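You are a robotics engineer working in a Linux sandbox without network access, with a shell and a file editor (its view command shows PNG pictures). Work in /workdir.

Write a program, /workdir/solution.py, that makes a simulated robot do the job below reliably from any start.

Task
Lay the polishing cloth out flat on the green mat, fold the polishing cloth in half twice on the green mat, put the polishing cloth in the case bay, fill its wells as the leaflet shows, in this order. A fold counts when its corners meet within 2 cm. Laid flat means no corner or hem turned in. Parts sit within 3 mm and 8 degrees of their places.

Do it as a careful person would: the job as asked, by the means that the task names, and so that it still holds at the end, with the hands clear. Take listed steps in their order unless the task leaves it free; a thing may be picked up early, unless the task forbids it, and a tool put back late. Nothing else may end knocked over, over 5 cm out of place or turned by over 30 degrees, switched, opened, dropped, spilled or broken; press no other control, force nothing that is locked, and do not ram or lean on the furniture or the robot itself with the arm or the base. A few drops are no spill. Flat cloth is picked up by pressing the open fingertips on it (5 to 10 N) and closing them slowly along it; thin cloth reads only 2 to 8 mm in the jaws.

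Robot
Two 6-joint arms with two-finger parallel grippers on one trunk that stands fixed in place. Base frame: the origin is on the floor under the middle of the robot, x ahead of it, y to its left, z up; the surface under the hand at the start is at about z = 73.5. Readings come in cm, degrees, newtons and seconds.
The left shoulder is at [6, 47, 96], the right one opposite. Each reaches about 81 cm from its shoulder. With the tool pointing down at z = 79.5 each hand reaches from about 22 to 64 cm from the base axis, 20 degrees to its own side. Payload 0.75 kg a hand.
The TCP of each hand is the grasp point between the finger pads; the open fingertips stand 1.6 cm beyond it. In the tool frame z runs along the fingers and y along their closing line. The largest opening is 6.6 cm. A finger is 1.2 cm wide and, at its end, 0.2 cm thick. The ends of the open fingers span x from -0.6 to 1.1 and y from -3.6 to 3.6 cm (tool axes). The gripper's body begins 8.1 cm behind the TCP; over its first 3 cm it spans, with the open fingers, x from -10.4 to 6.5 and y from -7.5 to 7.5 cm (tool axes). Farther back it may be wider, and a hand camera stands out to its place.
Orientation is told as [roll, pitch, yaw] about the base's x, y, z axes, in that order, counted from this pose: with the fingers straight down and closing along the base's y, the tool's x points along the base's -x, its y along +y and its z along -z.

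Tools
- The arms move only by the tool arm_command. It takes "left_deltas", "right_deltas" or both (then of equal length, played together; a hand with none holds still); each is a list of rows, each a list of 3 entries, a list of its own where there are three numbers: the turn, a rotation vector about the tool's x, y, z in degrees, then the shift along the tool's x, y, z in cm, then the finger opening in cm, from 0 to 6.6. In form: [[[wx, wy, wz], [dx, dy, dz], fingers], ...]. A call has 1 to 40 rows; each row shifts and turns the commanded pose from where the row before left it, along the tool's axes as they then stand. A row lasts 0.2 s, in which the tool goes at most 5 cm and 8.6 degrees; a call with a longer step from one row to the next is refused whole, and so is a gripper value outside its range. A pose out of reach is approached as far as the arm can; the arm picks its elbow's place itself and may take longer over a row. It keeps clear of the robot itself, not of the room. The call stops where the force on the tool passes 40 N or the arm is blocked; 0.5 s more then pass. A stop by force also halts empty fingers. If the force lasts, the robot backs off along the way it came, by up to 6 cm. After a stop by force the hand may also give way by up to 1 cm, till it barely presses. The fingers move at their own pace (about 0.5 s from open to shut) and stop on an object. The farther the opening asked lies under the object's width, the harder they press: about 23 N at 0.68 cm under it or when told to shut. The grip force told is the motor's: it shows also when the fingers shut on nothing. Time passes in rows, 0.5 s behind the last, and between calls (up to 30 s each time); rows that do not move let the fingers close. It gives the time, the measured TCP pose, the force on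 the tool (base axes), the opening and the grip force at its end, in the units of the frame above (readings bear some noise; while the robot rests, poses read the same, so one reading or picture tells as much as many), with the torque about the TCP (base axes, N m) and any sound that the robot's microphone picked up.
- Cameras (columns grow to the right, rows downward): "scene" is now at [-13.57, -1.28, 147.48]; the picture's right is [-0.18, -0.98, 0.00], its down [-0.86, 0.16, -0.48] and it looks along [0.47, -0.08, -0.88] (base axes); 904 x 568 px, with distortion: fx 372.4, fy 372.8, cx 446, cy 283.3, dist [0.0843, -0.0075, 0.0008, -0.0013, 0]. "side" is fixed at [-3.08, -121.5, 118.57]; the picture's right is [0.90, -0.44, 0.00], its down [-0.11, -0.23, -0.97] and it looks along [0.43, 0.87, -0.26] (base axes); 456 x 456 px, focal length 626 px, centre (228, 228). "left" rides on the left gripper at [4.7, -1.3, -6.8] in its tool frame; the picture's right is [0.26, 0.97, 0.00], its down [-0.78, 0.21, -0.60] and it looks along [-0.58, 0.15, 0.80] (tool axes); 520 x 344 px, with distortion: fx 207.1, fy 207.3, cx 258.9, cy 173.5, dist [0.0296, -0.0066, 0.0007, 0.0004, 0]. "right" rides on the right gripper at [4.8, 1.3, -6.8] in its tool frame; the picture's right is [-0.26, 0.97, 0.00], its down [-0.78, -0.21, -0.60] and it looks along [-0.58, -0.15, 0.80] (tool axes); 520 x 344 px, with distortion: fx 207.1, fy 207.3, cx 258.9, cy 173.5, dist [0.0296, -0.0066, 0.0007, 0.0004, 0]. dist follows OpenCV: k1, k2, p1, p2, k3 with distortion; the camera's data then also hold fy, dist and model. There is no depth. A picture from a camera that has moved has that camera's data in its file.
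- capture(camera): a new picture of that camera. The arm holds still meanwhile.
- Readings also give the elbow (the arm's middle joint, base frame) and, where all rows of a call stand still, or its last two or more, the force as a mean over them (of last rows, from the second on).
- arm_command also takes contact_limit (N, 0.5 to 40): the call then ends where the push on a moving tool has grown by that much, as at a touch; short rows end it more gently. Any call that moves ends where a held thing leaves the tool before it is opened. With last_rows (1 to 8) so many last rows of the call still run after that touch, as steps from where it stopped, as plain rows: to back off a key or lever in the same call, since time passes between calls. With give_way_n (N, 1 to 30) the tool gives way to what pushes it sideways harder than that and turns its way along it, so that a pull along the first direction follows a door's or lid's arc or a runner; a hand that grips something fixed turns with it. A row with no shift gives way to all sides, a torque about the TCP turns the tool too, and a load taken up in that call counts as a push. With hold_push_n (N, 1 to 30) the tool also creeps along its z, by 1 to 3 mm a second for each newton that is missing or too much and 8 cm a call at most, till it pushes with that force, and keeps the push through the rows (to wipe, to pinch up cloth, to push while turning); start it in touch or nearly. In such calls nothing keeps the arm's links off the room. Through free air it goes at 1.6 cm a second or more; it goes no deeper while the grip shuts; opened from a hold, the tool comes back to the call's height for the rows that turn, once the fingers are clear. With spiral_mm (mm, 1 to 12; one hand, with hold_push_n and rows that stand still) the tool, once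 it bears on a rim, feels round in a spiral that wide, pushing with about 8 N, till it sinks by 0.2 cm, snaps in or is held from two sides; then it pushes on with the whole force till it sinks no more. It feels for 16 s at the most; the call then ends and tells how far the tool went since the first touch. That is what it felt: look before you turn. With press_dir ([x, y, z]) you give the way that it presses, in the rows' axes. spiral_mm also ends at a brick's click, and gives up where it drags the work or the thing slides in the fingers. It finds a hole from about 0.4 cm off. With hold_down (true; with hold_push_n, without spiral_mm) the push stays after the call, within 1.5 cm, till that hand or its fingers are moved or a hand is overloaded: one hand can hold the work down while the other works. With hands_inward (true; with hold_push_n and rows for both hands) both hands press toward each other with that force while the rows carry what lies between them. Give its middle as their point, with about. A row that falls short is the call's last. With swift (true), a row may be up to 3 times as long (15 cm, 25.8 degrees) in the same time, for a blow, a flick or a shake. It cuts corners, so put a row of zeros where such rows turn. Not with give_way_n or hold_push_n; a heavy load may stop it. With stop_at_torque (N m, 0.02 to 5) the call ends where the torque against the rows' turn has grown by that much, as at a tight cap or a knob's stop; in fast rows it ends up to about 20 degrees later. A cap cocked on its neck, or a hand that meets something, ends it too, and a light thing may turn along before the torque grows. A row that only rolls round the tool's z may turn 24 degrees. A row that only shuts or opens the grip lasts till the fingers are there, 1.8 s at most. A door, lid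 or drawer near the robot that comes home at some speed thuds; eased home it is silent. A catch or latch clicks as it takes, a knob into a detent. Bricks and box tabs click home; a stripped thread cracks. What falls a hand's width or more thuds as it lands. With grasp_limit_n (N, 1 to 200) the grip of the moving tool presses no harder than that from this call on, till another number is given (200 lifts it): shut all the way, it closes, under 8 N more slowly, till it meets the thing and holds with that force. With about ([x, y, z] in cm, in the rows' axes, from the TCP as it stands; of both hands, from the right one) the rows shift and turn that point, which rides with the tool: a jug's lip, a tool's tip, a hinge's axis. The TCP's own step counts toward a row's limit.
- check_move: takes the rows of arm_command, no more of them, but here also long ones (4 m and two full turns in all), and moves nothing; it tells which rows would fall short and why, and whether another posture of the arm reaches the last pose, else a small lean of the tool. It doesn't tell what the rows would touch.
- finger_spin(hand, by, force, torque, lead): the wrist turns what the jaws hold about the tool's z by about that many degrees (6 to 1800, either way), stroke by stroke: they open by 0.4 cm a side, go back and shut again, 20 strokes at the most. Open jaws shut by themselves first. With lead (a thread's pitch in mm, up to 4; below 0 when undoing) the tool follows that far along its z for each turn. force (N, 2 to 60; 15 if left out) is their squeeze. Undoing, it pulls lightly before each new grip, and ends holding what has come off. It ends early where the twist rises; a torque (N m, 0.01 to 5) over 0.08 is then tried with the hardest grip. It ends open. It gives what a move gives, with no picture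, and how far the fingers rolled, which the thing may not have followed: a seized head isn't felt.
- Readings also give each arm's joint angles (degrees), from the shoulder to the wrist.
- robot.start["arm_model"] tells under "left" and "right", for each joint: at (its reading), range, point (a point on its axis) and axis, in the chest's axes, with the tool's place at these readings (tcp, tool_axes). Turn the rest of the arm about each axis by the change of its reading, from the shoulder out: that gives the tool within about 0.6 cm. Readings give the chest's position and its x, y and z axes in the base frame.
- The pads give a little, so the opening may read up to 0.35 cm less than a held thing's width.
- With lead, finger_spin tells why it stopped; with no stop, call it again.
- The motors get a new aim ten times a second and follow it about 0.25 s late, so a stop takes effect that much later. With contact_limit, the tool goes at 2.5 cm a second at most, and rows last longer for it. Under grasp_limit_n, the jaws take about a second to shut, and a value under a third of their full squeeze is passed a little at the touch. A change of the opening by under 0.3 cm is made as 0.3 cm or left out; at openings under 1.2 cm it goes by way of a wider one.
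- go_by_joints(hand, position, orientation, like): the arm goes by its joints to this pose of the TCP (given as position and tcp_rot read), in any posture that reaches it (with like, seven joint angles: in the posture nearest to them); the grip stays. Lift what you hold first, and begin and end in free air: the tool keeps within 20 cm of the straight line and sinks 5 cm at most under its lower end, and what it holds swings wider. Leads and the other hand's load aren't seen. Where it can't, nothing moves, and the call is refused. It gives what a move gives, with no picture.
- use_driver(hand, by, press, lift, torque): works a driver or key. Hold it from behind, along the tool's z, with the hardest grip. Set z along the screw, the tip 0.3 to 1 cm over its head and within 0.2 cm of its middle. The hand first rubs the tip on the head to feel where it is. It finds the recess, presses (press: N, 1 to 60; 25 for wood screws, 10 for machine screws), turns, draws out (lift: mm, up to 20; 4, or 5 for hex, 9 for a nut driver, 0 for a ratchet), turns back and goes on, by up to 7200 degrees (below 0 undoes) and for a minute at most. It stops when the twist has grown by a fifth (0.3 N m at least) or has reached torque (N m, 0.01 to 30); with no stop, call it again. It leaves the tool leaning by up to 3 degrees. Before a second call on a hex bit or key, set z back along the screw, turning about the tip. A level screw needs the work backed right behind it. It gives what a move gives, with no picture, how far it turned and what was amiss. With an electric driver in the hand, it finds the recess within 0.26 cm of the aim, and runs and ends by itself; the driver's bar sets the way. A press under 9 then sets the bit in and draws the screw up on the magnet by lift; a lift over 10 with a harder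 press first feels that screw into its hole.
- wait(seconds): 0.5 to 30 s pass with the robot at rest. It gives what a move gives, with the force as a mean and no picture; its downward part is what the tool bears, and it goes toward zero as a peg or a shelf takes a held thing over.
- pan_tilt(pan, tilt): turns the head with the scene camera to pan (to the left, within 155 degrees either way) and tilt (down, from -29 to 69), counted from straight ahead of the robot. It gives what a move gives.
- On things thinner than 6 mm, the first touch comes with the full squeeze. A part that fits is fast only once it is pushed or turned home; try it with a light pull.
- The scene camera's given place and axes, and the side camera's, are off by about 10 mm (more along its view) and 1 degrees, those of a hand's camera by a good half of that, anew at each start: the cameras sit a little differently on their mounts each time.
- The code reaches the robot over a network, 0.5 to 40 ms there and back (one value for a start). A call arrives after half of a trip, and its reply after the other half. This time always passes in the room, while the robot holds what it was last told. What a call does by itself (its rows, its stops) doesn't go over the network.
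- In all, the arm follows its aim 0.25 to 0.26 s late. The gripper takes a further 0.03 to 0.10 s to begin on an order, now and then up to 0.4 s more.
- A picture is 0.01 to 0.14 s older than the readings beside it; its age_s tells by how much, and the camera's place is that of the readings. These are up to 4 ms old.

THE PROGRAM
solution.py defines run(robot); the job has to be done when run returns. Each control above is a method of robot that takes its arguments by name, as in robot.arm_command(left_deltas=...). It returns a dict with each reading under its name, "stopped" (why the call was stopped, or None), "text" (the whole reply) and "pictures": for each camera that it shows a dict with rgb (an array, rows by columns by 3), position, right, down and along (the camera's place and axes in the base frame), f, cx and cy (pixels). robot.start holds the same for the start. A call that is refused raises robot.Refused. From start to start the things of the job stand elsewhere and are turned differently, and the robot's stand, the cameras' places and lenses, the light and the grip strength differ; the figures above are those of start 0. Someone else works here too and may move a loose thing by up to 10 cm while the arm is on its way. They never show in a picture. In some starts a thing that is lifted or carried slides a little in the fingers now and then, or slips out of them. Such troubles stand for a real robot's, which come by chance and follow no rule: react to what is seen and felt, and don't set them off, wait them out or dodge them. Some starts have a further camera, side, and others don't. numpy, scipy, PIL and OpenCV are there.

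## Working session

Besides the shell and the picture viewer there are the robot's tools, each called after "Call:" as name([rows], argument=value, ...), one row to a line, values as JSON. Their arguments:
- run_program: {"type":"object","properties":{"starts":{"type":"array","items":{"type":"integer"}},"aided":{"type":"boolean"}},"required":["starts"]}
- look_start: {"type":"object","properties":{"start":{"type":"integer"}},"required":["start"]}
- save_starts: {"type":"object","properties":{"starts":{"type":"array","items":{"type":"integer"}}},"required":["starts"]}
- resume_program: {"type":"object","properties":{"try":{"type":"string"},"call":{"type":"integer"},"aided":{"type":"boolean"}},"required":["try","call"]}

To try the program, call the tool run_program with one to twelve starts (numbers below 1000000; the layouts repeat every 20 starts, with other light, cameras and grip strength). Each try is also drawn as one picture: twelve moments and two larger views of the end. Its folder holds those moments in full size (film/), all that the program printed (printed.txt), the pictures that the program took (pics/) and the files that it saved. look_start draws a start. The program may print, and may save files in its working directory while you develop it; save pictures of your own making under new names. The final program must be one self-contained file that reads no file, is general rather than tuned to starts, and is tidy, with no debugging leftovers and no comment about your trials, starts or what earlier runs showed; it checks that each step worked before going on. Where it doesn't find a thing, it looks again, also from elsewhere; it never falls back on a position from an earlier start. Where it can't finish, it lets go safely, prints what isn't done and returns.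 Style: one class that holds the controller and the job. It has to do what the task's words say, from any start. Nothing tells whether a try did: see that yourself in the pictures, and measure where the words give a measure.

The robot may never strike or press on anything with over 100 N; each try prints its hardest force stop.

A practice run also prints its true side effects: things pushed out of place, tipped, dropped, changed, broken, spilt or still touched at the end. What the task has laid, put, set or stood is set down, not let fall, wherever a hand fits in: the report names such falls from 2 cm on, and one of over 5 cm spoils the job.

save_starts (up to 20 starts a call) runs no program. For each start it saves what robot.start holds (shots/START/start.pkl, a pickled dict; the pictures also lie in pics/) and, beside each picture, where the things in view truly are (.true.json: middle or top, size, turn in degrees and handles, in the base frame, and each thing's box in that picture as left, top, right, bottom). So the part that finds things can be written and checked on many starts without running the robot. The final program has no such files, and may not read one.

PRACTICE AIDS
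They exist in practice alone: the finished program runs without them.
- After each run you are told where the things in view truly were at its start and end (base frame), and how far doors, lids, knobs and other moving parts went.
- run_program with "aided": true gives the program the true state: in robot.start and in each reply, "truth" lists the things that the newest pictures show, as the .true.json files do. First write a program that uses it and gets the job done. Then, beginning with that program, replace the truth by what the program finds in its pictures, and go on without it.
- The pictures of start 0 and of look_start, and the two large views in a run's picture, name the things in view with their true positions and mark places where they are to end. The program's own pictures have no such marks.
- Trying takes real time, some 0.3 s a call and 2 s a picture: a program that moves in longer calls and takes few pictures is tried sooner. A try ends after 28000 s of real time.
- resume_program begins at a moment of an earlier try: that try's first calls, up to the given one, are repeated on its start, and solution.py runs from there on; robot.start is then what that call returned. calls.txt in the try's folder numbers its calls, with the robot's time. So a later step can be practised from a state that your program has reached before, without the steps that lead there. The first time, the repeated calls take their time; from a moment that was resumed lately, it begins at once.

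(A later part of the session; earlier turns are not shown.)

```bash
cd /workdir && cat src/50_fold.py src/90_job.py
```

```text
    # --------------------------------------------------------------- folding

    def level_spot(self, hand, point, yaw, least=0, skew=0, margin=2.4):
        """A pose on the mat with level fingertips, or None.

        It leans along its yaw as the reach needs, and turns up to skew away from the shoulder where that helps.
        """
        options = []
        for change in np.arange(0, skew + 1, 10):
            turned = yaw + change * np.sign(wrap(self.bearing(hand, point) - yaw))
            for lean in range(least, 43, 2):
                spot = at_height(point, MAT_Z + 0.1 + 0.49 * np.sin(np.radians(lean))), tool_axes(turned, lean)
                if self.reaches(hand, spot[0] - UP * 1.2, spot[1], margin):
                    if self.clearance(*spot, 4.8) > 0.6:
                        options.append((lean + change, spot))
                    break
        return min(options, key=lambda option: option[0])[1] if options else None

    def look_placed(self, hand):
        """A hand's picture, with the arm's error learnt anew from the mat's edges in it."""
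        camera = self.look(hand)
        change, seen = self.fit_camera(camera, self.mat_edges(), (12, 5, 2), vec(0.5, 0.5, 0.4, 1.5, 1.5, 1.5))
        if np.sort(seen.reshape(4, -1).sum(1))[1] >= 5:
            self.note_arm_error(hand, camera["read"], self.pose_behind(self.moved(camera, change)))
        return self.mounted(camera, self.true_pose(hand, *camera["read"]))

    def edge_middle(self, camera, middle, inward):
        """The middle of a full-length edge of the cloth, as this camera shows it near middle; or None.

        What the edge lacks of its length lies in waves, most of them in its far half.
        """
        outline = self.cloth_outline(camera)
        if outline is None:
            return None
        along = np.cross(UP, inward)
        along *= np.sign(along[0])
        u, v = ((outline[0][outline[1]] - middle) @ axis for axis in (along, inward))
        near = v[(abs(u) < 3) & (abs(v) < 3)]
        if len(near) < 8:
            return None
        v = v - np.median(near)
        ends = [u[(abs(u - end * CLOTH / 2) < 3) & (v > 1.2) & (v < 4.5)] for end in (1, -1)]
        if min(len(end) for end in ends) < 6:
            return None
        far, close = (np.median(end) for end in ends)
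        self.trace("edge %.2f" % (far - close), [])
        slack = max(0, CLOTH + 0.2 - (far - close))
        return middle + along * ((far + close) / 2 + slack * 0.3) + inward * np.median(near)

    def ridge_stations(self, centre, across, span, height, least=0):
        """Both hands facing each other on a ridge that runs from right to left with the heading across."""
        return {h: self.held_station(h, at_height(centre + toward(across) * SIDE[h] * span / 2, MAT_Z + height),
                                     across + 90 + 90 * SIDE[h], least) for h in HANDS}

    def edge_near(self, camera, point, inward):
        """The point moved along inward onto the cloth's edge, as this camera shows it; or None."""
        outline = self.cloth_outline(camera, point)
        if outline is None:
            return None
        u, v = ((outline[0][outline[1]] - point) @ axis for axis in (np.cross(UP, inward), inward))
        near = v[(abs(u) < 3) & (abs(v) < 2.5)]
        return point + inward * np.median(near) if len(near) >= 8 else None

    def ridge_path(self, end, across, span, way, least):
        """The stations that hang a doubled cloth up by its ridge, swing it out and lay it, the ridge at end."""
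        return [self.ridge_stations(end - toward(way) * back, across, span, height, least)
                for back, height in ((13, 17), (19, 15.5), (11, 8.3), (5, 3.5), (0, 1.2))]

    def strip_spots(self, hem, fold, far):
        """Where to take the once folded cloth, with the hand far on the lower hem and the other one near the fold.

        Gives (effort, {hand: spot}); the effort is endless where the hands do not get there together.
        """
        across, near = heading(hem - fold), OTHER[far]
        first = self.level_spot(far, hem - toward(across) * 0.1, across, 0, 0, 1.7)
        options = [(np.inf, None)]
        for skew in (0, 10, 20, 30, 45) if first else ():
            for least in range(18, 43, 4):
                second = self.level_spot(near, fold + toward(across) * self.RIN, across - SIDE[near] * skew, least, 0, 1.7)
                apart = self.hands_apart(first, second) if second else 0
                if apart > 2:
                    effort = lean_of(first[1]) + skew + lean_of(second[1]) / 2 + 12 * max(0, 3 - apart) + 8 * (far == "right")
                    options.append((effort, {far: first, near: second}))
        return min(options, key=lambda option: option[0])

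    ALPHA, SHIFT, RIN, SLIDE, BACK, ROLL, OP1, OP2 = 13, 0, 0.8, 2.3, 18, 33, 4.8, 4.3

    def fold_once(self, sight):
        """Lift the flat cloth by the middles of its side hems and lay it down doubled; True if it was laid."""
        middles = {h: (self.box_corner(sight, 45 * SIDE[h])["tip"] + self.box_corner(sight, 135 * SIDE[h])["tip"]) / 2
                   for h in HANDS}
        across = unit(middles["left"] - middles["right"])
        inward = {h: -across * SIDE[h] for h in HANDS}
        self.approach({h: (p + UP * 14, self.leaning(h, p + UP * 14, heading(inward[h]))) for h, p in middles.items()}, OPEN)
        spots = {}
        for h in HANDS:
            middle = self.edge_middle(self.look_placed(h), middles[h], inward[h])
            middle = middles[h] if middle is None else middle
            spots[h] = self.level_spot(h, middle + inward[h] * 1.2, heading(inward[h]) - self.ALPHA, 0, 30)
            if spots[h] is None:
                return False
            self.grip_turn[h] = 0
        self.approach({h: (point + UP * 4, axes) for h, (point, axes) in spots.items()}, self.OP1)
        if not self.pinch(spots):
            return False
        span, centre = self.hand_gap(), (spots["left"][0] + spots["right"][0]) / 2

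        def path(end, span):
            stations = self.ridge_path(end, 90, span, 180, 20)
            return stations[:-1] + [self.ridge_stations(end, 90, span, 1.0)]

        def cost(end):
            effort = min(self.strip_spots(end + vec(13.8, 0, 0), end - vec(1.4, 0, 0), h)[0] for h in HANDS)
            off = abs(end[1] - self.mat[1])
            return min(effort, 200) + off + max(0, off - 3) * 8 + 40 * max(0, 1 - self.room_along(path(end, span + 0.5)))

        end = min((vec(max(self.mat[0] - 16.6, 32), self.mat[1] + y, MAT_Z) for y in (-3.6, -3, -2, -1, 0, 1, 2, 3, 3.6)), key=cost)
        self.trace("strip at %s cost %.0f" % (end - self.mat, cost(end)), [])
        if not self.carry([self.ridge_stations(centre, heading(across), span, z) for z in (8, 17)] + path(end, span)[:1], 1.7):
            return False
        span = self.draw_taut(lambda span: path(end, span)[0], span, span + 6, 1.9)
        if not (self.holds_all() and self.carry(path(end, span)[1:], 3.5)):
            return False
        self.trace("laid", HANDS)
        self.let_go(*HANDS)
        return True

    def take_strip(self, sight):
        """Pinch the once folded cloth across its middle; gives the heading from its fold to its hems, or None.

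        A pinch takes one layer only, so the upper hem is first stroked back to bare the lower one, on which it rides.
        """
        hem, fold = ((self.box_corner(sight, way)["tip"] + self.box_corner(sight, -way)["tip"]) / 2 for way in (45, 135))
        across, far = unit(hem - fold), min(HANDS, key=lambda h: self.strip_spots(hem, fold, h)[0])
        near, spots = OTHER[far], self.strip_spots(hem, fold, far)[1]
        if spots is None:
            return None

        def hover(hand, height, back=0.0, aside=0.0, opening=None):
            point = spots[hand][0] + UP * height - across * back + np.cross(UP, across) * SIDE[hand] * aside
            return {hand: (point, spots[hand][1], opening)}

        self.approach({h: hover(h, 13, 5)[h][:2] for h in HANDS}, OPEN)
        for h in HANDS:
            self.look_placed(h)
        self.trace("far %s scene %s %s" % (far, hem - self.mat, fold - self.mat), [])
        self.play(self.route([{**hover(far, 4, 1.3, 0, 4.6), **hover(near, 7, 3, 11, self.OP2)}], 3))
        self.touch_down({far: hover(far, 0, 1.3)[far][:2]})
        start = self.pose(far)[0]
        self.slide({far: start - across * self.SLIDE})
        self.trace("slid %s" % (self.pose(far)[0] - start), [])
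        self.lift_off(far)
        self.play(self.route([hover(far, 4, opening=self.OP2), hover(near, 4), {far: (None, None, None)}], 3))
        hem, fold = self.edge_near(self.look(far), hem, across), self.edge_near(self.look(near), fold, across)
        if hem is None or fold is None:
            return None
        spots = self.strip_spots(hem, fold, far)[1] or spots
        self.trace("hem %s fold %s width %.2f" % (hem - self.mat, fold - self.mat, (hem - fold) @ across), [])
        self.strip = hem, fold, far
        return heading(across) if self.pinch(spots, 0.2) else None

    def fold_again(self, sight):
        """Lift the once folded cloth across its middle and lay it down with the new fold toward the case."""
        taken = self.take_strip(sight)
        if taken is None:
            return False
        held = {h: self.aim(h) for h in HANDS}
        middle = (held["left"][0] + held["right"][0]) / 2
        self.trace("apart %.1f" % self.hands_apart(held["left"], held["right"]), HANDS)

        def poses(centre, across, z, wish=0):
            rotation, way = turn(UP * (across - taken)), {}
            for h, (point, axes) in held.items():
                point = at_height(centre, MAT_Z + z) + rotation @ at_height(point - middle, 0)
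                rolls = sorted(range(-45, 46, 3), key=lambda roll: abs(roll - wish))
                rolled = (turn(toward(across) * roll) @ rotation @ axes for roll in rolls)
                way[h] = (point, next((axes for axes in rolled if self.reaches(h, point, axes, 1.7)), None), None)
            return way

        def possible(ways):
            return all(all(way[h][1] is not None for h in HANDS) and self.hands_apart(*(way[h][:2] for h in HANDS)) > 1
                       for way in ways)

        def path(end, across):
            B = self.BACK
            return [poses(end + toward(across + 90) * back, across, z, self.ROLL * share)
                    for back, z, share in ((13, 17, 0), (B, 15.5, 0), (B - 7.5, 8.3, 0.5), (B - 13, 3.5, 1), (0, 1.4, 1))]

        def cost(place):
            end, across = place
            square = np.array([end + toward(across) * side + toward(across + 90) * back for side in (-8, 8) for back in (-0.5, 15.2)])
            if np.abs((square - self.mat) @ self.mat_axes)[:, :2].max() > MAT / 2 - 0.2:
                return np.inf
            last = poses(end, across, 1.4, self.ROLL)
            if not possible([last]):
                return np.inf
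            room = min(self.clearance(*last[h][:2], 3) for h in HANDS)
            rolls = [rotvec(last[h][1] @ (turn(UP * (across - taken)) @ held[h][1]).T) @ toward(across) for h in HANDS]
            self.rolls = rolls
            return (abs(across) / 10 + (self.ROLL - min(rolls)) / 4
                    - (end - self.mat) @ vec(0.4, 0.1, 0) + 40 * max(0, 1 - room))

        places = [(self.on_mat(x, y), across) for x in np.arange(-9, 1, 1.5) for y in range(-14, 3, 2) for across in (-15, 0, 15, 30, 45)]
        place = next((place for place in sorted(places, key=cost) if cost(place) < np.inf and possible(path(*place))), None)
        if place is None:
            return False
        ways, hung = path(*place), poses(middle, taken, 16)
        self.trace("R square at %s %d cost %.0f rolls %s" % (place[0] - self.mat, place[1], cost(place), np.round(self.rolls)), [])
        if not self.play(self.route([poses(middle, taken, 8), hung], 1.5)):
            return False
        self.across = taken
        self.peek('hung')
        if not (self.play(self.route(ways[:1], 2)) and self.holds_all() and self.play(self.route(ways[1:], 3))):
            return False
        for _ in range(2):
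            self.steer({h: ways[-1][h][:2] for h in HANDS})
        self.across = place[1]
        self.trace("laid", HANDS)
        self.peek('laid')
        self.let_go(*HANDS, opening=2, back=2.5)
        self.fold_heading = place[1] - 90
        return True

    def stow_cloth(self, sight):
        """Pinch the folded cloth's last fold and draw it over the case's rim into the bay."""
        if not (self.survey() and self.place_by_case()):
            return False
        hand, bay = "right", self.in_case(*BAY[:2])
        case_error = self.arm_errors[hand][-1]
        ends = [self.box_corner(sight, self.fold_heading + way)["tip"] for way in (45, -45)]
        middle, yaw = (ends[0] + ends[1]) / 2, heading(ends[0] - ends[1])
        inward = toward(yaw + 90)
        spot = self.level_spot(hand, middle + inward * 0.7, yaw, 0, 10)
        if spot is None:
            return False
        self.approach({hand: (middle + UP * 7, spot[1])}, OPEN)
        for bite in (2.0, 2.4, 2.8):
            middle = self.edge_near(self.look_placed(hand), middle, inward)
            spot = None if middle is None else self.level_spot(hand, middle + inward * (bite - 0.6) / 2, yaw, 0, 10)
            if spot is None:
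                return False
            self.approach({hand: (spot[0] + UP * 4.5, spot[1])}, bite + 0.6)
            if self.pinch({hand: spot}):
                break
            self.approach({hand: (middle + UP * 7, spot[1])}, OPEN)
        else:
            return False
        self.grip_turn[hand] = yaw_of(spot[1]) - heading(inward)
        self.arm_errors[hand].append(case_error)
        tail, stations = middle + inward * 11, []
        for x, y, z in ((4.5, 14, 4.5), (3.5, 7, 4.5), (1.8, 0, 4.5), (1.2, -4, 3), (1, -6.8, 2)):
            point = at_height(bay + vec(x, y, 0), MAT_Z + z)
            while self.leaning(hand, point - UP, None) is None or lean_of(self.leaning(hand, point - UP, None)) > 40:
                point = point - toward(self.bearing(hand, point)) * 0.5
            tail = point + unit(at_height(tail - point, 0)) * 11
            stations.append({hand: self.held_station(hand, point, heading(tail - point))})
        if not self.carry(stations, 1.5):
            return False
        self.steer({hand: (point, self.aim(hand)[1])})
        self.trace("laid", [hand])
        self.let_go(hand, opening=3)
        return True

    # ---------------------------------------------------------------- the job

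    @staticmethod
    def is_strip(sight):
        return 410 < sight["area"] < 464 and sight["sides"][0] < 16.3 and 28.5 < sight["sides"][1] < 31.2

    @staticmethod
    def is_square(sight, lenience=0):
        """Whether the twice folded cloth has the outline that it has only where its corners meet."""
        return 220.5 - 6 * lenience < sight["area"] < 245 and sight["sides"][1] < 16.3 + 0.4 * lenience

    def cloth_in_bay(self):
        if not self.survey():
            return False
        bay = self.in_case(*BAY[:2], FLOOR_Z)
        outline = self.cloth_outline(self.look("scene"), bay, FLOOR_Z + 0.6)
        if outline is None:
            return False
        local = (outline[0] - bay) @ self.case_axes
        area = cv2.contourArea(local[:, :2].astype(np.float32))
        self.trace("R in bay: area %.0f from %s to %s" % (area, local.min(0)[:2], local.max(0)[:2]), [])
        return area > 120 and np.abs(local[:, :2]).max() < 10.6

    def attempt(self, step, sight):
        """Do one step with the cloth, lay down what is still held and look at the outcome."""
        step(sight)
        self.put_down()
        return self.see_cloth()

    def do_cloth(self):
        """Lay the cloth flat, fold it twice and stow it; what goes wrong is tried again, if need be from the start."""
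        for count in range(7):
            sight = self.lay_flat()
            if sight is None:
                return False
            self.done, self.fold_heading = [STEPS[0]], -90
            sight = self.attempt(self.fold_once, sight)
            for _ in range(4):
                if sight and self.is_strip(sight):
                    sight = self.attempt(self.fold_again, sight)
            for _ in range(3):
                if sight and self.is_square(sight, count // 2):
                    self.done = STEPS[:2]
                    sight = self.attempt(self.stow_cloth, sight)
                    if self.cloth_in_bay():
                        self.done = STEPS[:3]
                        return True
            if sight and 0.75 * np.prod(sight["sides"]) < sight["area"] < 500:
                self.unfold(sight)
        return False

    def fill_well(self, name):
        for _ in range(4):
            if self.survey() and name in self.places and self.take_part(name) and self.insert_part(name):
                self.seated.append(name)
                return True
            if self.held:
                return False
        return False

    def work(self):
        self.park()
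        if not (self.calibrate_head() and all(map(self.calibrate_arm, HANDS)) and self.survey()):
            return
        if not self.do_cloth():
            return
        for name in PARTS:
            if not self.fill_well(name):
                return
```

```bash
cd /workdir && cat src/60_parts_sight.py src/70_parts.py
```

```text
    # ------------------------------------------ seeing the case and the parts

    def colour_maps(self, camera):
        """For each colour of the parts and the case, how much each pixel has it; judged against the table's wood."""
        rgb = cv2.GaussianBlur(camera["rgb"], (0, 0), 0.6)
        red, blue = self.chroma(rgb)
        light = np.log(rgb[..., 1] + 4)
        wood = (abs(red - 0.08) < 0.08) & (abs(blue + 0.23) < 0.09) & (light > 4.4)
        for values, usual in ((red, 0.08), (blue, -0.23), (light, 5.0)):
            values -= np.median(values[wood]) if wood.sum() > 500 else usual
        lit, neutral = above(light, -2.2, 0.4), above(0.27, abs(red), 0.1)
        maps = {"red": above(red + blue, 0.4, 0.3) * above(red, 0.2, 0.15),
                "green": above(-red - blue, 0.35, 0.3) * above(0.15, blue, 0.1) * above(-red, 0.2, 0.15),
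                "blue": above(blue - red, 0.6, 0.3) * above(blue, 0.2, 0.1),
                "yellow": above(-blue, 0.3, 0.3) * above(0.25, abs(red), 0.1) * above(light, -0.9, 0.3),
                "brown": above(red - blue, 0.09, 0.1) * above(-light, 0.2, 0.25) * above(0.3, abs(red), 0.1),
                "cool": above(blue - red, 0.15, 0.15) * above(blue, 0.08, 0.08) * lit,
                "dark": above(-light, 0.7, 0.5) * neutral * above(blue, -0.2, 0.1)}
        maps["slate"] = np.maximum(maps["cool"] * neutral, maps["dark"])
        maps["grey"] = maps["cool"] * neutral * above(light, -0.4, 0.3)
        maps["plain"] = np.ones_like(light)
        if camera["name"] in HANDS:
            maps["plain"] -= self.behind_fingers(camera)
        return {colour: (values * maps["plain"]).astype(np.float32) for colour, values in maps.items()}

    def likeness(self, camera, maps, name, feet, axes):
        """How well a part with these feet and axes fits the picture: about 1 where it is, 0 elsewhere."""
        bands = [band for band in PARTS[name]["bands"] if band[3]]
        view = unit(camera["at"] - feet - axes * bands[-1][1] / 2)
        end_on = (view * axes).sum(-1)
        near = unit(view - axes * end_on[:, None] + 1e-6)
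        frame = np.stack([near, np.cross(axes, near), axes * np.ones_like(near)], 1)
        side_on = np.sqrt(1 - end_on ** 2)
        total, weights = 0, 0

        def seen(colour, points):
            pixels = self.project(camera, feet[:, None] + np.array(points, float) @ frame)
            return self.sample(maps[colour], pixels).mean(1), self.sample(maps["plain"], pixels).mean(1)

        def ring(radius, z, angles):
            return [toward(angle) * radius + UP * z for angle in angles]

        for low, high, radius, colour in bands:
            heights = low + (high - low) * vec(0.2, 0.5, 0.8)
            patches = [([p for z in heights for p in ring(radius, z, (-55, -15, 15, 55))],
                        [p for z in heights for p in ring(radius + 0.35, z, (-90, 90))], (high - low) * side_on)]
            if high == bands[-1][1]:
                patches.append((ring(radius - 0.2, high, range(0, 360, 30)) + ring(radius / 2, high, range(0, 360, 90)),
                                ring(radius + 0.35, high, range(90, 271, 20)), 1.6 * radius * np.maximum(end_on, 0)))
            if low == 0:
                patches.append((ring(radius, 0.25, (-45, -15, 15, 45)), ring(radius + 0.4, -0.1, (-45, -15, 15, 45)), 0.6))
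            for inside, outside, size in patches:
                (match, shown), (spill, _) = seen(colour, inside), seen(colour, outside)
                weight = size * (2 if high == bands[-1][1] else 1)
                total, weights = total + weight * (match - spill * shown), weights + weight * (0.3 + 0.7 * shown)
        return total / weights

    def search_part(self, camera, maps, name, feet, axis=UP):
        """The likeliest of these feet, refined, and its likeness."""
        for step in (0.25, 0.06, None):
            scores = self.likeness(camera, maps, name, feet, axis)
            foot = feet[scores > scores.max() - 0.01].mean(0) if step is None else feet[scores.argmax()]
            if step:
                feet = foot + grid(5 * step, 5 * step, step)
        return foot, scores.max()

    def in_case(self, x, y, z=CASE_Z):
        return at_height(self.case + self.case_axes @ vec(x, y, 0), z)

    def search_case(self, camera, maps, centres, yaws):
        """The likeliest of these places of the case by its grey block of wells: (likeness, centre, yaw)."""
        wells = np.array([part["well"] for part in PARTS.values()])
        block = vec(0, -9.8, 0) + grid(9.45, 4.65, 1.55)
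        block = block[(norm(block[:, None, :2] - wells[:, :2]) - wells[:, 2]).min(1) > 0.35]
        around = vec(0, -9.8, 0) + grid(10.8, 6, 1.2)
        around = around[(around[:, 0] > 10.5) | (abs(around[:, 1] + 9.8) > 5.5)]
        holes = np.array([vec(x, y, 0) + toward(angle) * radius / 2 for x, y, radius in wells for angle in (0, 120, 240)])
        options = []
        for yaw in yaws:
            grey = [self.sample(maps["grey"], self.project(camera, centres[:, None] + points @ turn(UP * yaw).T)).mean(1)
                    for points in (block, around, holes)]
            scores = grey[0] - 0.7 * grey[1] - 0.5 * grey[2]
            options.append((scores.max(), centres[scores > scores.max() - 0.005].mean(0), yaw))
        return max(options, key=lambda option: option[0])

    def case_edges(self, camera, focus=None):
        """The rims of the empty wells and of their block; the well of the part named as focus counts most."""
        def grey(colours):
            red, blue = self.chroma(colours)
            return (abs(red) < 0.16) & (blue > -0.1) & (blue < 0.25) & (colours[..., 1] > 50)

        def hole(inside, outside):
            return 1.0 * (grey(outside) & (outside[..., 1] > 1.2 * inside[..., 1]) & (abs(self.chroma(inside)[0]) < 0.25))

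        def near_side(inside, outside):
            return 1.0 * (grey(inside) & grey(outside) & (inside[..., 1] > 1.12 * outside[..., 1] + 4))

        def far_side(inside, outside):
            return 1.0 * (grey(inside) & (inside[..., 1] > 80) & ((inside[..., 1] > 1.2 * outside[..., 1])
                          | (self.chroma(inside)[1] - self.chroma(outside)[1] > 0.12)))

        def rim(inside, outside):
            return 1.0 * ((outside[..., 1] > 1.5 * inside[..., 1]) & (self.chroma(outside)[1] < -0.1))

        edges = []
        for name in (name for name in PARTS if name not in self.seated):
            x, y, radius = PARTS[name]["well"]
            out = np.array([toward(angle) for angle in range(0, 360, 3 if name == focus else 12)])
            edges.append((self.in_case(x, y, FLOOR_Z + WELL_DEPTH) + out * radius, np.cross(UP, out), out, hole))
        for start, end, count in (((10, -15), (10, -4.6), 14), ((10, -4.6), (-10, -4.6), 22), ((-10, -4.6), (-10, -15), 14),
                                  ((-10, -15), (10, -15), 22), ((10, -4.6), (10, 15), 14)):
            strength, z = (rim, CASE_Z + 0.2) if end[1] > 0 else (far_side, CASE_Z)
            start, end = self.in_case(*start, z), self.in_case(*end, z)
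            if (camera["at"] - start) @ unit(np.cross(end - start, UP)) > 1:
                strength = near_side
            along = np.tile(end - start, (count, 1))
            edges.append((start + along * np.linspace(0.04, 0.96, count)[:, None], along, np.cross(along, UP), strength))
        return edges

    def covered(self, camera, places):
        """The pixels that the fingers and the parts at {name: (foot, axis)} cover."""
        covered = self.behind_fingers(camera) if camera["name"] in HANDS else np.zeros(camera["rgb"].shape[:2], np.uint8)
        for name, (foot, axis) in places.items():
            across = unit(np.cross(axis, vec(1, 0.1, 0.2)))
            ring = np.array([turn(axis * angle) @ across for angle in range(0, 360, 30)])
            for low, high, radius, _ in PARTS[name]["bands"]:
                points = np.concatenate([foot + axis * z + ring * (radius + 0.08) for z in (low, high)])
                if name in self.seated:
                    points[:, 2] = np.maximum(points[:, 2], CASE_Z)
                if ((points - camera["at"]) @ camera["axes"][:, 2]).min() > 1:
                    pixels = np.clip(self.project(camera, points), -999, 1999).astype(np.int32)
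                    cv2.fillConvexPoly(covered, cv2.convexHull(pixels), 1)
        return covered

    def seat(self, name):
        """Where a part's foot stands in its well."""
        return self.in_case(*PARTS[name]["well"][:2], FLOOR_Z)

    def seats(self):
        return {name: (self.seat(name), UP) for name in self.seated}

    def fit_to_case(self, camera, widths, spread, held=None):
        """The change that puts the camera right by the case's edges, and how many points on them show."""
        places = self.seats()
        if held:
            point, axes = self.pose_behind(camera)
            places[held] = (point + axes @ self.held[0], axes @ self.held[1])
        plain = 1 - self.covered(camera, places)
        change, seen = self.fit_camera(dict(camera, rgb=camera["rgb"] * plain[..., None]),
                                       self.case_edges(camera, held), widths, spread)
        return change, seen.sum()

    def find_case(self, camera, maps, centres, yaws):
        """Look for the case at these places; False if it does not show."""
        likeness, centre, yaw = self.search_case(camera, maps, centres, yaws)
        if likeness < 0.3:
            return False
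        self.case, self.case_axes = centre, turn(UP * yaw)
        change, seen = self.fit_to_case(camera, (5, 3, 2), vec(3, 3, 0, 0, 0, 3))
        if seen >= 30:
            back = turn(-UP * change[5])
            self.case = at_height(camera["at"] + back @ (centre - camera["at"] - change[:3]), CASE_Z)
            self.case_axes = back @ self.case_axes
        self.trace("case %.2f seen %d %s yaw %.1f" % (likeness, seen, self.case - self.mat, rotvec(self.case_axes)[2]), [])
        return True

    def survey(self):
        """Find the case and the parts that stand on the table; False if the case does not show."""
        self.park()
        camera = self.look("scene")
        maps = self.colour_maps(camera)
        if not self.find_case(camera, maps, self.on_mat(5, -38, CASE_Z) + grid(14, 16, 0.8), range(-40, 41, 5)):
            return False
        feet = self.on_mat(-2, -34, TABLE_Z) + grid(22, 32, 0.5)
        feet = feet[(np.abs((feet - self.case) @ self.case_axes)[:, :2] > vec(10.5, 15.5)).any(1)]
        self.places = self.seats()
        for name in (name for name in PARTS if name not in self.seated):
            plain = 1 - self.covered(camera, self.places)
            foot, likeness = self.search_part(camera, {colour: m * plain for colour, m in maps.items()}, name, feet)
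            self.trace("%s %.2f %s" % (name, likeness, foot - self.mat), [])
            if likeness > 0.4:
                self.places[name] = (foot, UP)
        return True

    def fit_held(self, camera, name):
        """Find how the part sits between the fingers, from the edges of its rings; False if they do not show."""
        view = dict(camera, at=self.mount["right"][0], axes=self.mount["right"][1])
        rgb = cv2.GaussianBlur(camera["rgb"], (0, 0), 1)
        level = cv2.GaussianBlur(rgb, (0, 0), 5).mean(-1, keepdims=True) + 12
        gx, gy = (cv2.Sobel(rgb, -1, *order, scale=1 / 8) / level for order in ((1, 0), (0, 1)))
        slopes = np.stack([(gy * gy).mean(-1), -2 * (gx * gy).mean(-1), (gx * gx).mean(-1)], -1)
        foot, axis = self.held
        near = unit(np.cross(axis, np.cross(view["at"] - foot, axis)))
        frame = np.stack([near, np.cross(axis, near), axis])
        arcs = [(z, radius, angle) for z, radius, half in PARTS[name]["rings"]
                for angle in np.linspace(-half, half, 20)]
        weights = np.array([2.0 if z == 0 or half == 180 else 1 for z, _, half in PARTS[name]["rings"]]).repeat(20)
        points = foot + np.array([toward(angle) * radius + UP * z for z, radius, angle in arcs]) @ frame
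        along = np.array([toward(angle + 90) for _, _, angle in arcs]) @ frame
        u, v = unit(self.project(view, points + along * 1e-2) - self.project(view, points)).T
        change = np.zeros(4)
        for halves, counts in (((1.2, 0, 1.6, 24), (25, 1, 17, 17)), ((0.15, 0.1, 0.3, 3), (7, 5, 7, 7)),
                               ((0.05, 0.04, 0.1, 1), (5, 5, 5, 5))):
            steps = np.meshgrid(*(np.linspace(-half, half, count) for half, count in zip(halves, counts)))
            changes = change + np.stack(steps, -1).reshape(-1, 4)
            moved = points @ turn(changes[:, 3:] * vec(0, -1, 0)) + changes[:, None, :3]
            pixels = self.project(view, moved)
            slope = np.sqrt(np.abs((self.sample(slopes, pixels) * np.stack([u * u, u * v, v * v], -1)).sum(-1)))
            slope[:, :20] *= above(pixels[:, 30, 1] - pixels[:, 10, 1], 4, 2)[:, None]  # the ring over it may hide the foot
            scores = slope / (slope + 0.05) @ weights / weights.sum()
            best = (scores - 0.02 * np.minimum(norm(changes / vec(0.5, 0.2, 0.5, 2.5)), 8)).argmax()
            change = changes[best]
        self.trace("held %.2f change %s" % (scores[best], change), [])
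        if scores[best] > 0.42:
            tilt = turn(vec(0, change[3], 0))
            self.held = (tilt @ foot + change[:3], tilt @ axis)
        return scores[best] > 0.42

    def place_by_case(self):
        """Look at the case with the right hand to learn that arm's error there; False if it does not show."""
        for x, y, z in ((-13, -8, 90), (-15, -3, 93), (-11, -13, 88)):
            point = self.in_case(x, y, z)
            axes = self.leaning("right", point, 0)
            if axes is not None:
                self.approach({"right": (point, axes)}, None)
                if self.look_at_case((18, 9, 4, 2), (1, 1, 0.6, 1.5, 1.5, 2)):
                    return True
        return False

    def look_at_case(self, widths, spread, held=None):
        """Learn the right arm's error anew from the case in its hand's picture; False if too little of it shows."""
        camera = self.look("right")
        if held:
            self.fit_held(camera, held)
        change, seen = self.fit_to_case(camera, widths, vec(*spread), held)
        self.trace("case seen %d change %s" % (seen, change), [])
        self.last_camera = self.moved(camera, change)
        if seen >= 25:
            self.note_arm_error("right", camera["read"], self.pose_behind(self.moved(camera, change)))
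        return seen >= 25

    # ------------------------------------------------------ filling the wells

    @staticmethod
    def tips_on(name, foot, axes):
        """Where the fingertips are when a tool with these axes holds a part that stands at foot."""
        return foot + UP * (PARTS[name]["grip"] + 0.8 * -axes[2, 2]) + axes[:, 2] * 0.8

    @staticmethod
    def width_of(name):
        return 2 * max(radius for _, _, radius, _ in PARTS[name]["bands"])

    def grasp_axes(self, name, foot, lean, spare):
        """The tool's axes, with this lean, that hold the part at foot best clear of the others; or None."""
        options = []
        for change in range(-100, 101, 10):
            axes = tool_axes(self.bearing("right", foot) + change, lean)
            tips = self.tips_on(name, foot, axes)
            if all(self.reaches("right", tips + UP * z, axes) for z in (-1, 4)):
                room = self.clearance(tips, axes, self.width_of(name) + spare, [name])
                options.append((min(room, spare / 2) - abs(change) / 100, axes))
        return max(options, key=lambda option: option[0])[1] if options else None

    def part_from_hand(self, name, reach):
        """Place a part anew by the right hand's picture; False if it is not within reach of where it was."""
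        camera = self.look("right")
        foot, likeness = self.search_part(camera, self.colour_maps(camera), name,
                                          self.places[name][0] + grid(reach, reach, 0.3))
        self.trace("%s seen %.2f moved %s" % (name, likeness, foot - self.places[name][0]), [])
        if likeness > 0.4:
            self.places[name] = (foot, UP)
        return likeness > 0.4

    def take_part(self, name):
        """Grip a standing part with the lean that its well needs, and lift it; False if it is not held."""
        hand, part = "right", PARTS[name]
        lean = next((lean for lean in range(0, 46, 3) if self.grasp_axes(name, self.seat(name) + UP, lean, 1) is not None), None)
        axes = None if lean is None else self.grasp_axes(name, self.places[name][0], lean, 2)
        if axes is None:
            return False
        over = part["bands"][-1][1] - part["grip"] + 1.6
        opening = self.width_of(name) + 2

        def tips(height):
            return self.tips_on(name, self.places[name][0], axes) + UP * height

        self.approach({hand: (at_height(tips(0), TRAVEL_Z - 2), axes)}, OPEN)
        if not self.part_from_hand(name, 4):
            return False
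        self.move(hand, tips(over + 0.8), axes, opening)
        self.steer({hand: (tips(over), axes)})
        if not self.part_from_hand(name, 1.5):
            return False
        for height in np.r_[np.arange(over - 0.5, 0.3, -1.1), 0.2, 0]:
            self.steer({hand: (tips(height), axes)})
        self.trace("at part, off %s" % (self.pose(hand)[0] - tips(0)), [hand])
        self.grip({hand: [0, 0, 0]})
        point, turned = self.pose(hand)
        foot, upright = turned.T @ (self.places[name][0] - point), turned.T @ UP
        upright = unit(upright * vec(1, 0, 1))
        self.held = (foot * vec(1, 0, 1), upright)
        self.move(hand, at_height(self.aim(hand)[0], TRAVEL_Z - 3 + part["grip"]), step=2.5)
        self.trace("lifted", [hand])
        del self.places[name]
        self.lean = lean
        return self.holds_part(name)

    def holds_part(self, name):
        if self.reading["right_opening"] < self.width_of(name) * 0.6:
            self.held = None
        return self.held is not None

    def held_place(self):
        point, axes = self.pose("right")
        return point + axes @ self.held[0], axes @ self.held[1]

    def holding_pose(self, foot, axes):
        """The hand's pose, near these axes, that holds the part upright with its foot there."""
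        axis = axes @ self.held[1]
        axes = turn(unit(np.cross(axis, UP)) * np.degrees(np.arccos(np.clip(axis[2], -1, 1)))) @ axes
        return foot - axes @ self.held[0], axes

    def hold_over(self, seat, heights, axes):
        for height in heights:
            self.steer({"right": self.holding_pose(seat + UP * (WELL_DEPTH + height), axes)})

    def lower_into(self, seat):
        """Lower the held part into its well till it meets something; gives how high over its seat it then is.

        The joints stick and slip under small corrections but repeat a whole stroke well, so the stroke
        is rehearsed over the well till it ends at its middle, and only then carried through.
        """
        hand, mark = "right", seat + UP * (WELL_DEPTH + 0.55)
        end, axes = self.aim(hand)
        end = end + mark - self.held_place()[0]
        out = self.bearing(hand, seat)
        aside = UP * 2.4 - toward(out) * 0.9 + toward(out + 90) * 1.1

        def stroke(depth):
            self.play(self.route([{hand: (point, axes, None)} for point in
                                  (end + UP * 2, end + aside, end + aside, end + UP * 1.6, end - UP * depth)], 0.55))

        log = []
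        for count in range(6):
            stroke(0)
            miss = self.held_place()[0] - mark
            log.append("%s F%.0f" % (miss.round(2), self.reading["right_ft_force"][2]))
            end = end - miss * (1 if count < 2 else 0.6)
            if norm(miss[:2]) < 0.08 and count:
                break
        free, end = self.reading[hand + "_ft_force"][2], end - toward(out) * 0.14  # the wrist trails outward
        stroke(1.1)
        for count in range(11):
            miss, push = self.held_place()[0] - seat, self.reading[hand + "_ft_force"][2] - free
            log.append("%s F%.0f" % (miss.round(2), self.reading["right_ft_force"][2]))
            on_rim = miss[2] > WELL_DEPTH - 0.45
            if count > 4 if on_rim else push > 7:
                break
            shift = UP * np.clip((push - 4) / 12, -0.3, 0.3) - unit(at_height(miss, 0)) * 0.25 if on_rim else -UP * 0.4
            self.move(hand, self.aim(hand)[0] + shift)
        self.trace("lowered " + " ".join(log), [])
        return self.held_place()[0][2] - seat[2]

    def insert_part(self, name):
        """Stand the held part in its well and let go; False if it is lost or does not go in."""
        hand = "right"
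        for attempt in range(6):
            seat = self.seat(name)
            axes = self.grasp_axes(name, seat + UP, self.lean, 1.2)
            if attempt % 3 == 0:
                point = at_height(self.holding_pose(seat, axes)[0], TRAVEL_Z - 3 + PARTS[name]["grip"]) - toward(yaw_of(axes)) * 2
                self.approach({hand: (point, self.leaning(hand, point, yaw_of(axes), self.lean))}, 0)
                if not self.holds_part(name):
                    return False
                self.look_at_case((16, 8, 3, 2), (1, 1, 0.5, 1.2, 1.2, 1.5), name)
                self.debug(name, "high")
            self.move(hand, *self.holding_pose(seat + UP * (WELL_DEPTH + 6), axes), step=2)
            self.hold_over(seat, (5, 4.5), axes)
            self.look_at_case((7, 3, 2), (0.5, 0.5, 0.15, 0.3, 0.3, 0.7), name)
            self.hold_over(seat, (3.3, 2.4), axes)
            self.look_at_case((3, 2), (0.2, 0.2, 0, 0, 0, 0.3), name)
            self.debug(name, "low")
            if not self.holds_part(name):
                return False
            if self.lower_into(seat) < 0.8:
                break
        else:
            return False
        self.release_part()
        return True

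    def release_part(self):
        hand = "right"
        self.grip({hand: [self.reading[hand + "_opening"] + 1.3] * 2})
        self.held = None
        start, turned = self.pose(hand)
        for height in (0.5, 1.5, 3, 5):
            self.steer({hand: (start + UP * height, turned)})
        self.move(hand, self.aim(hand)[0] + UP * 4)
```

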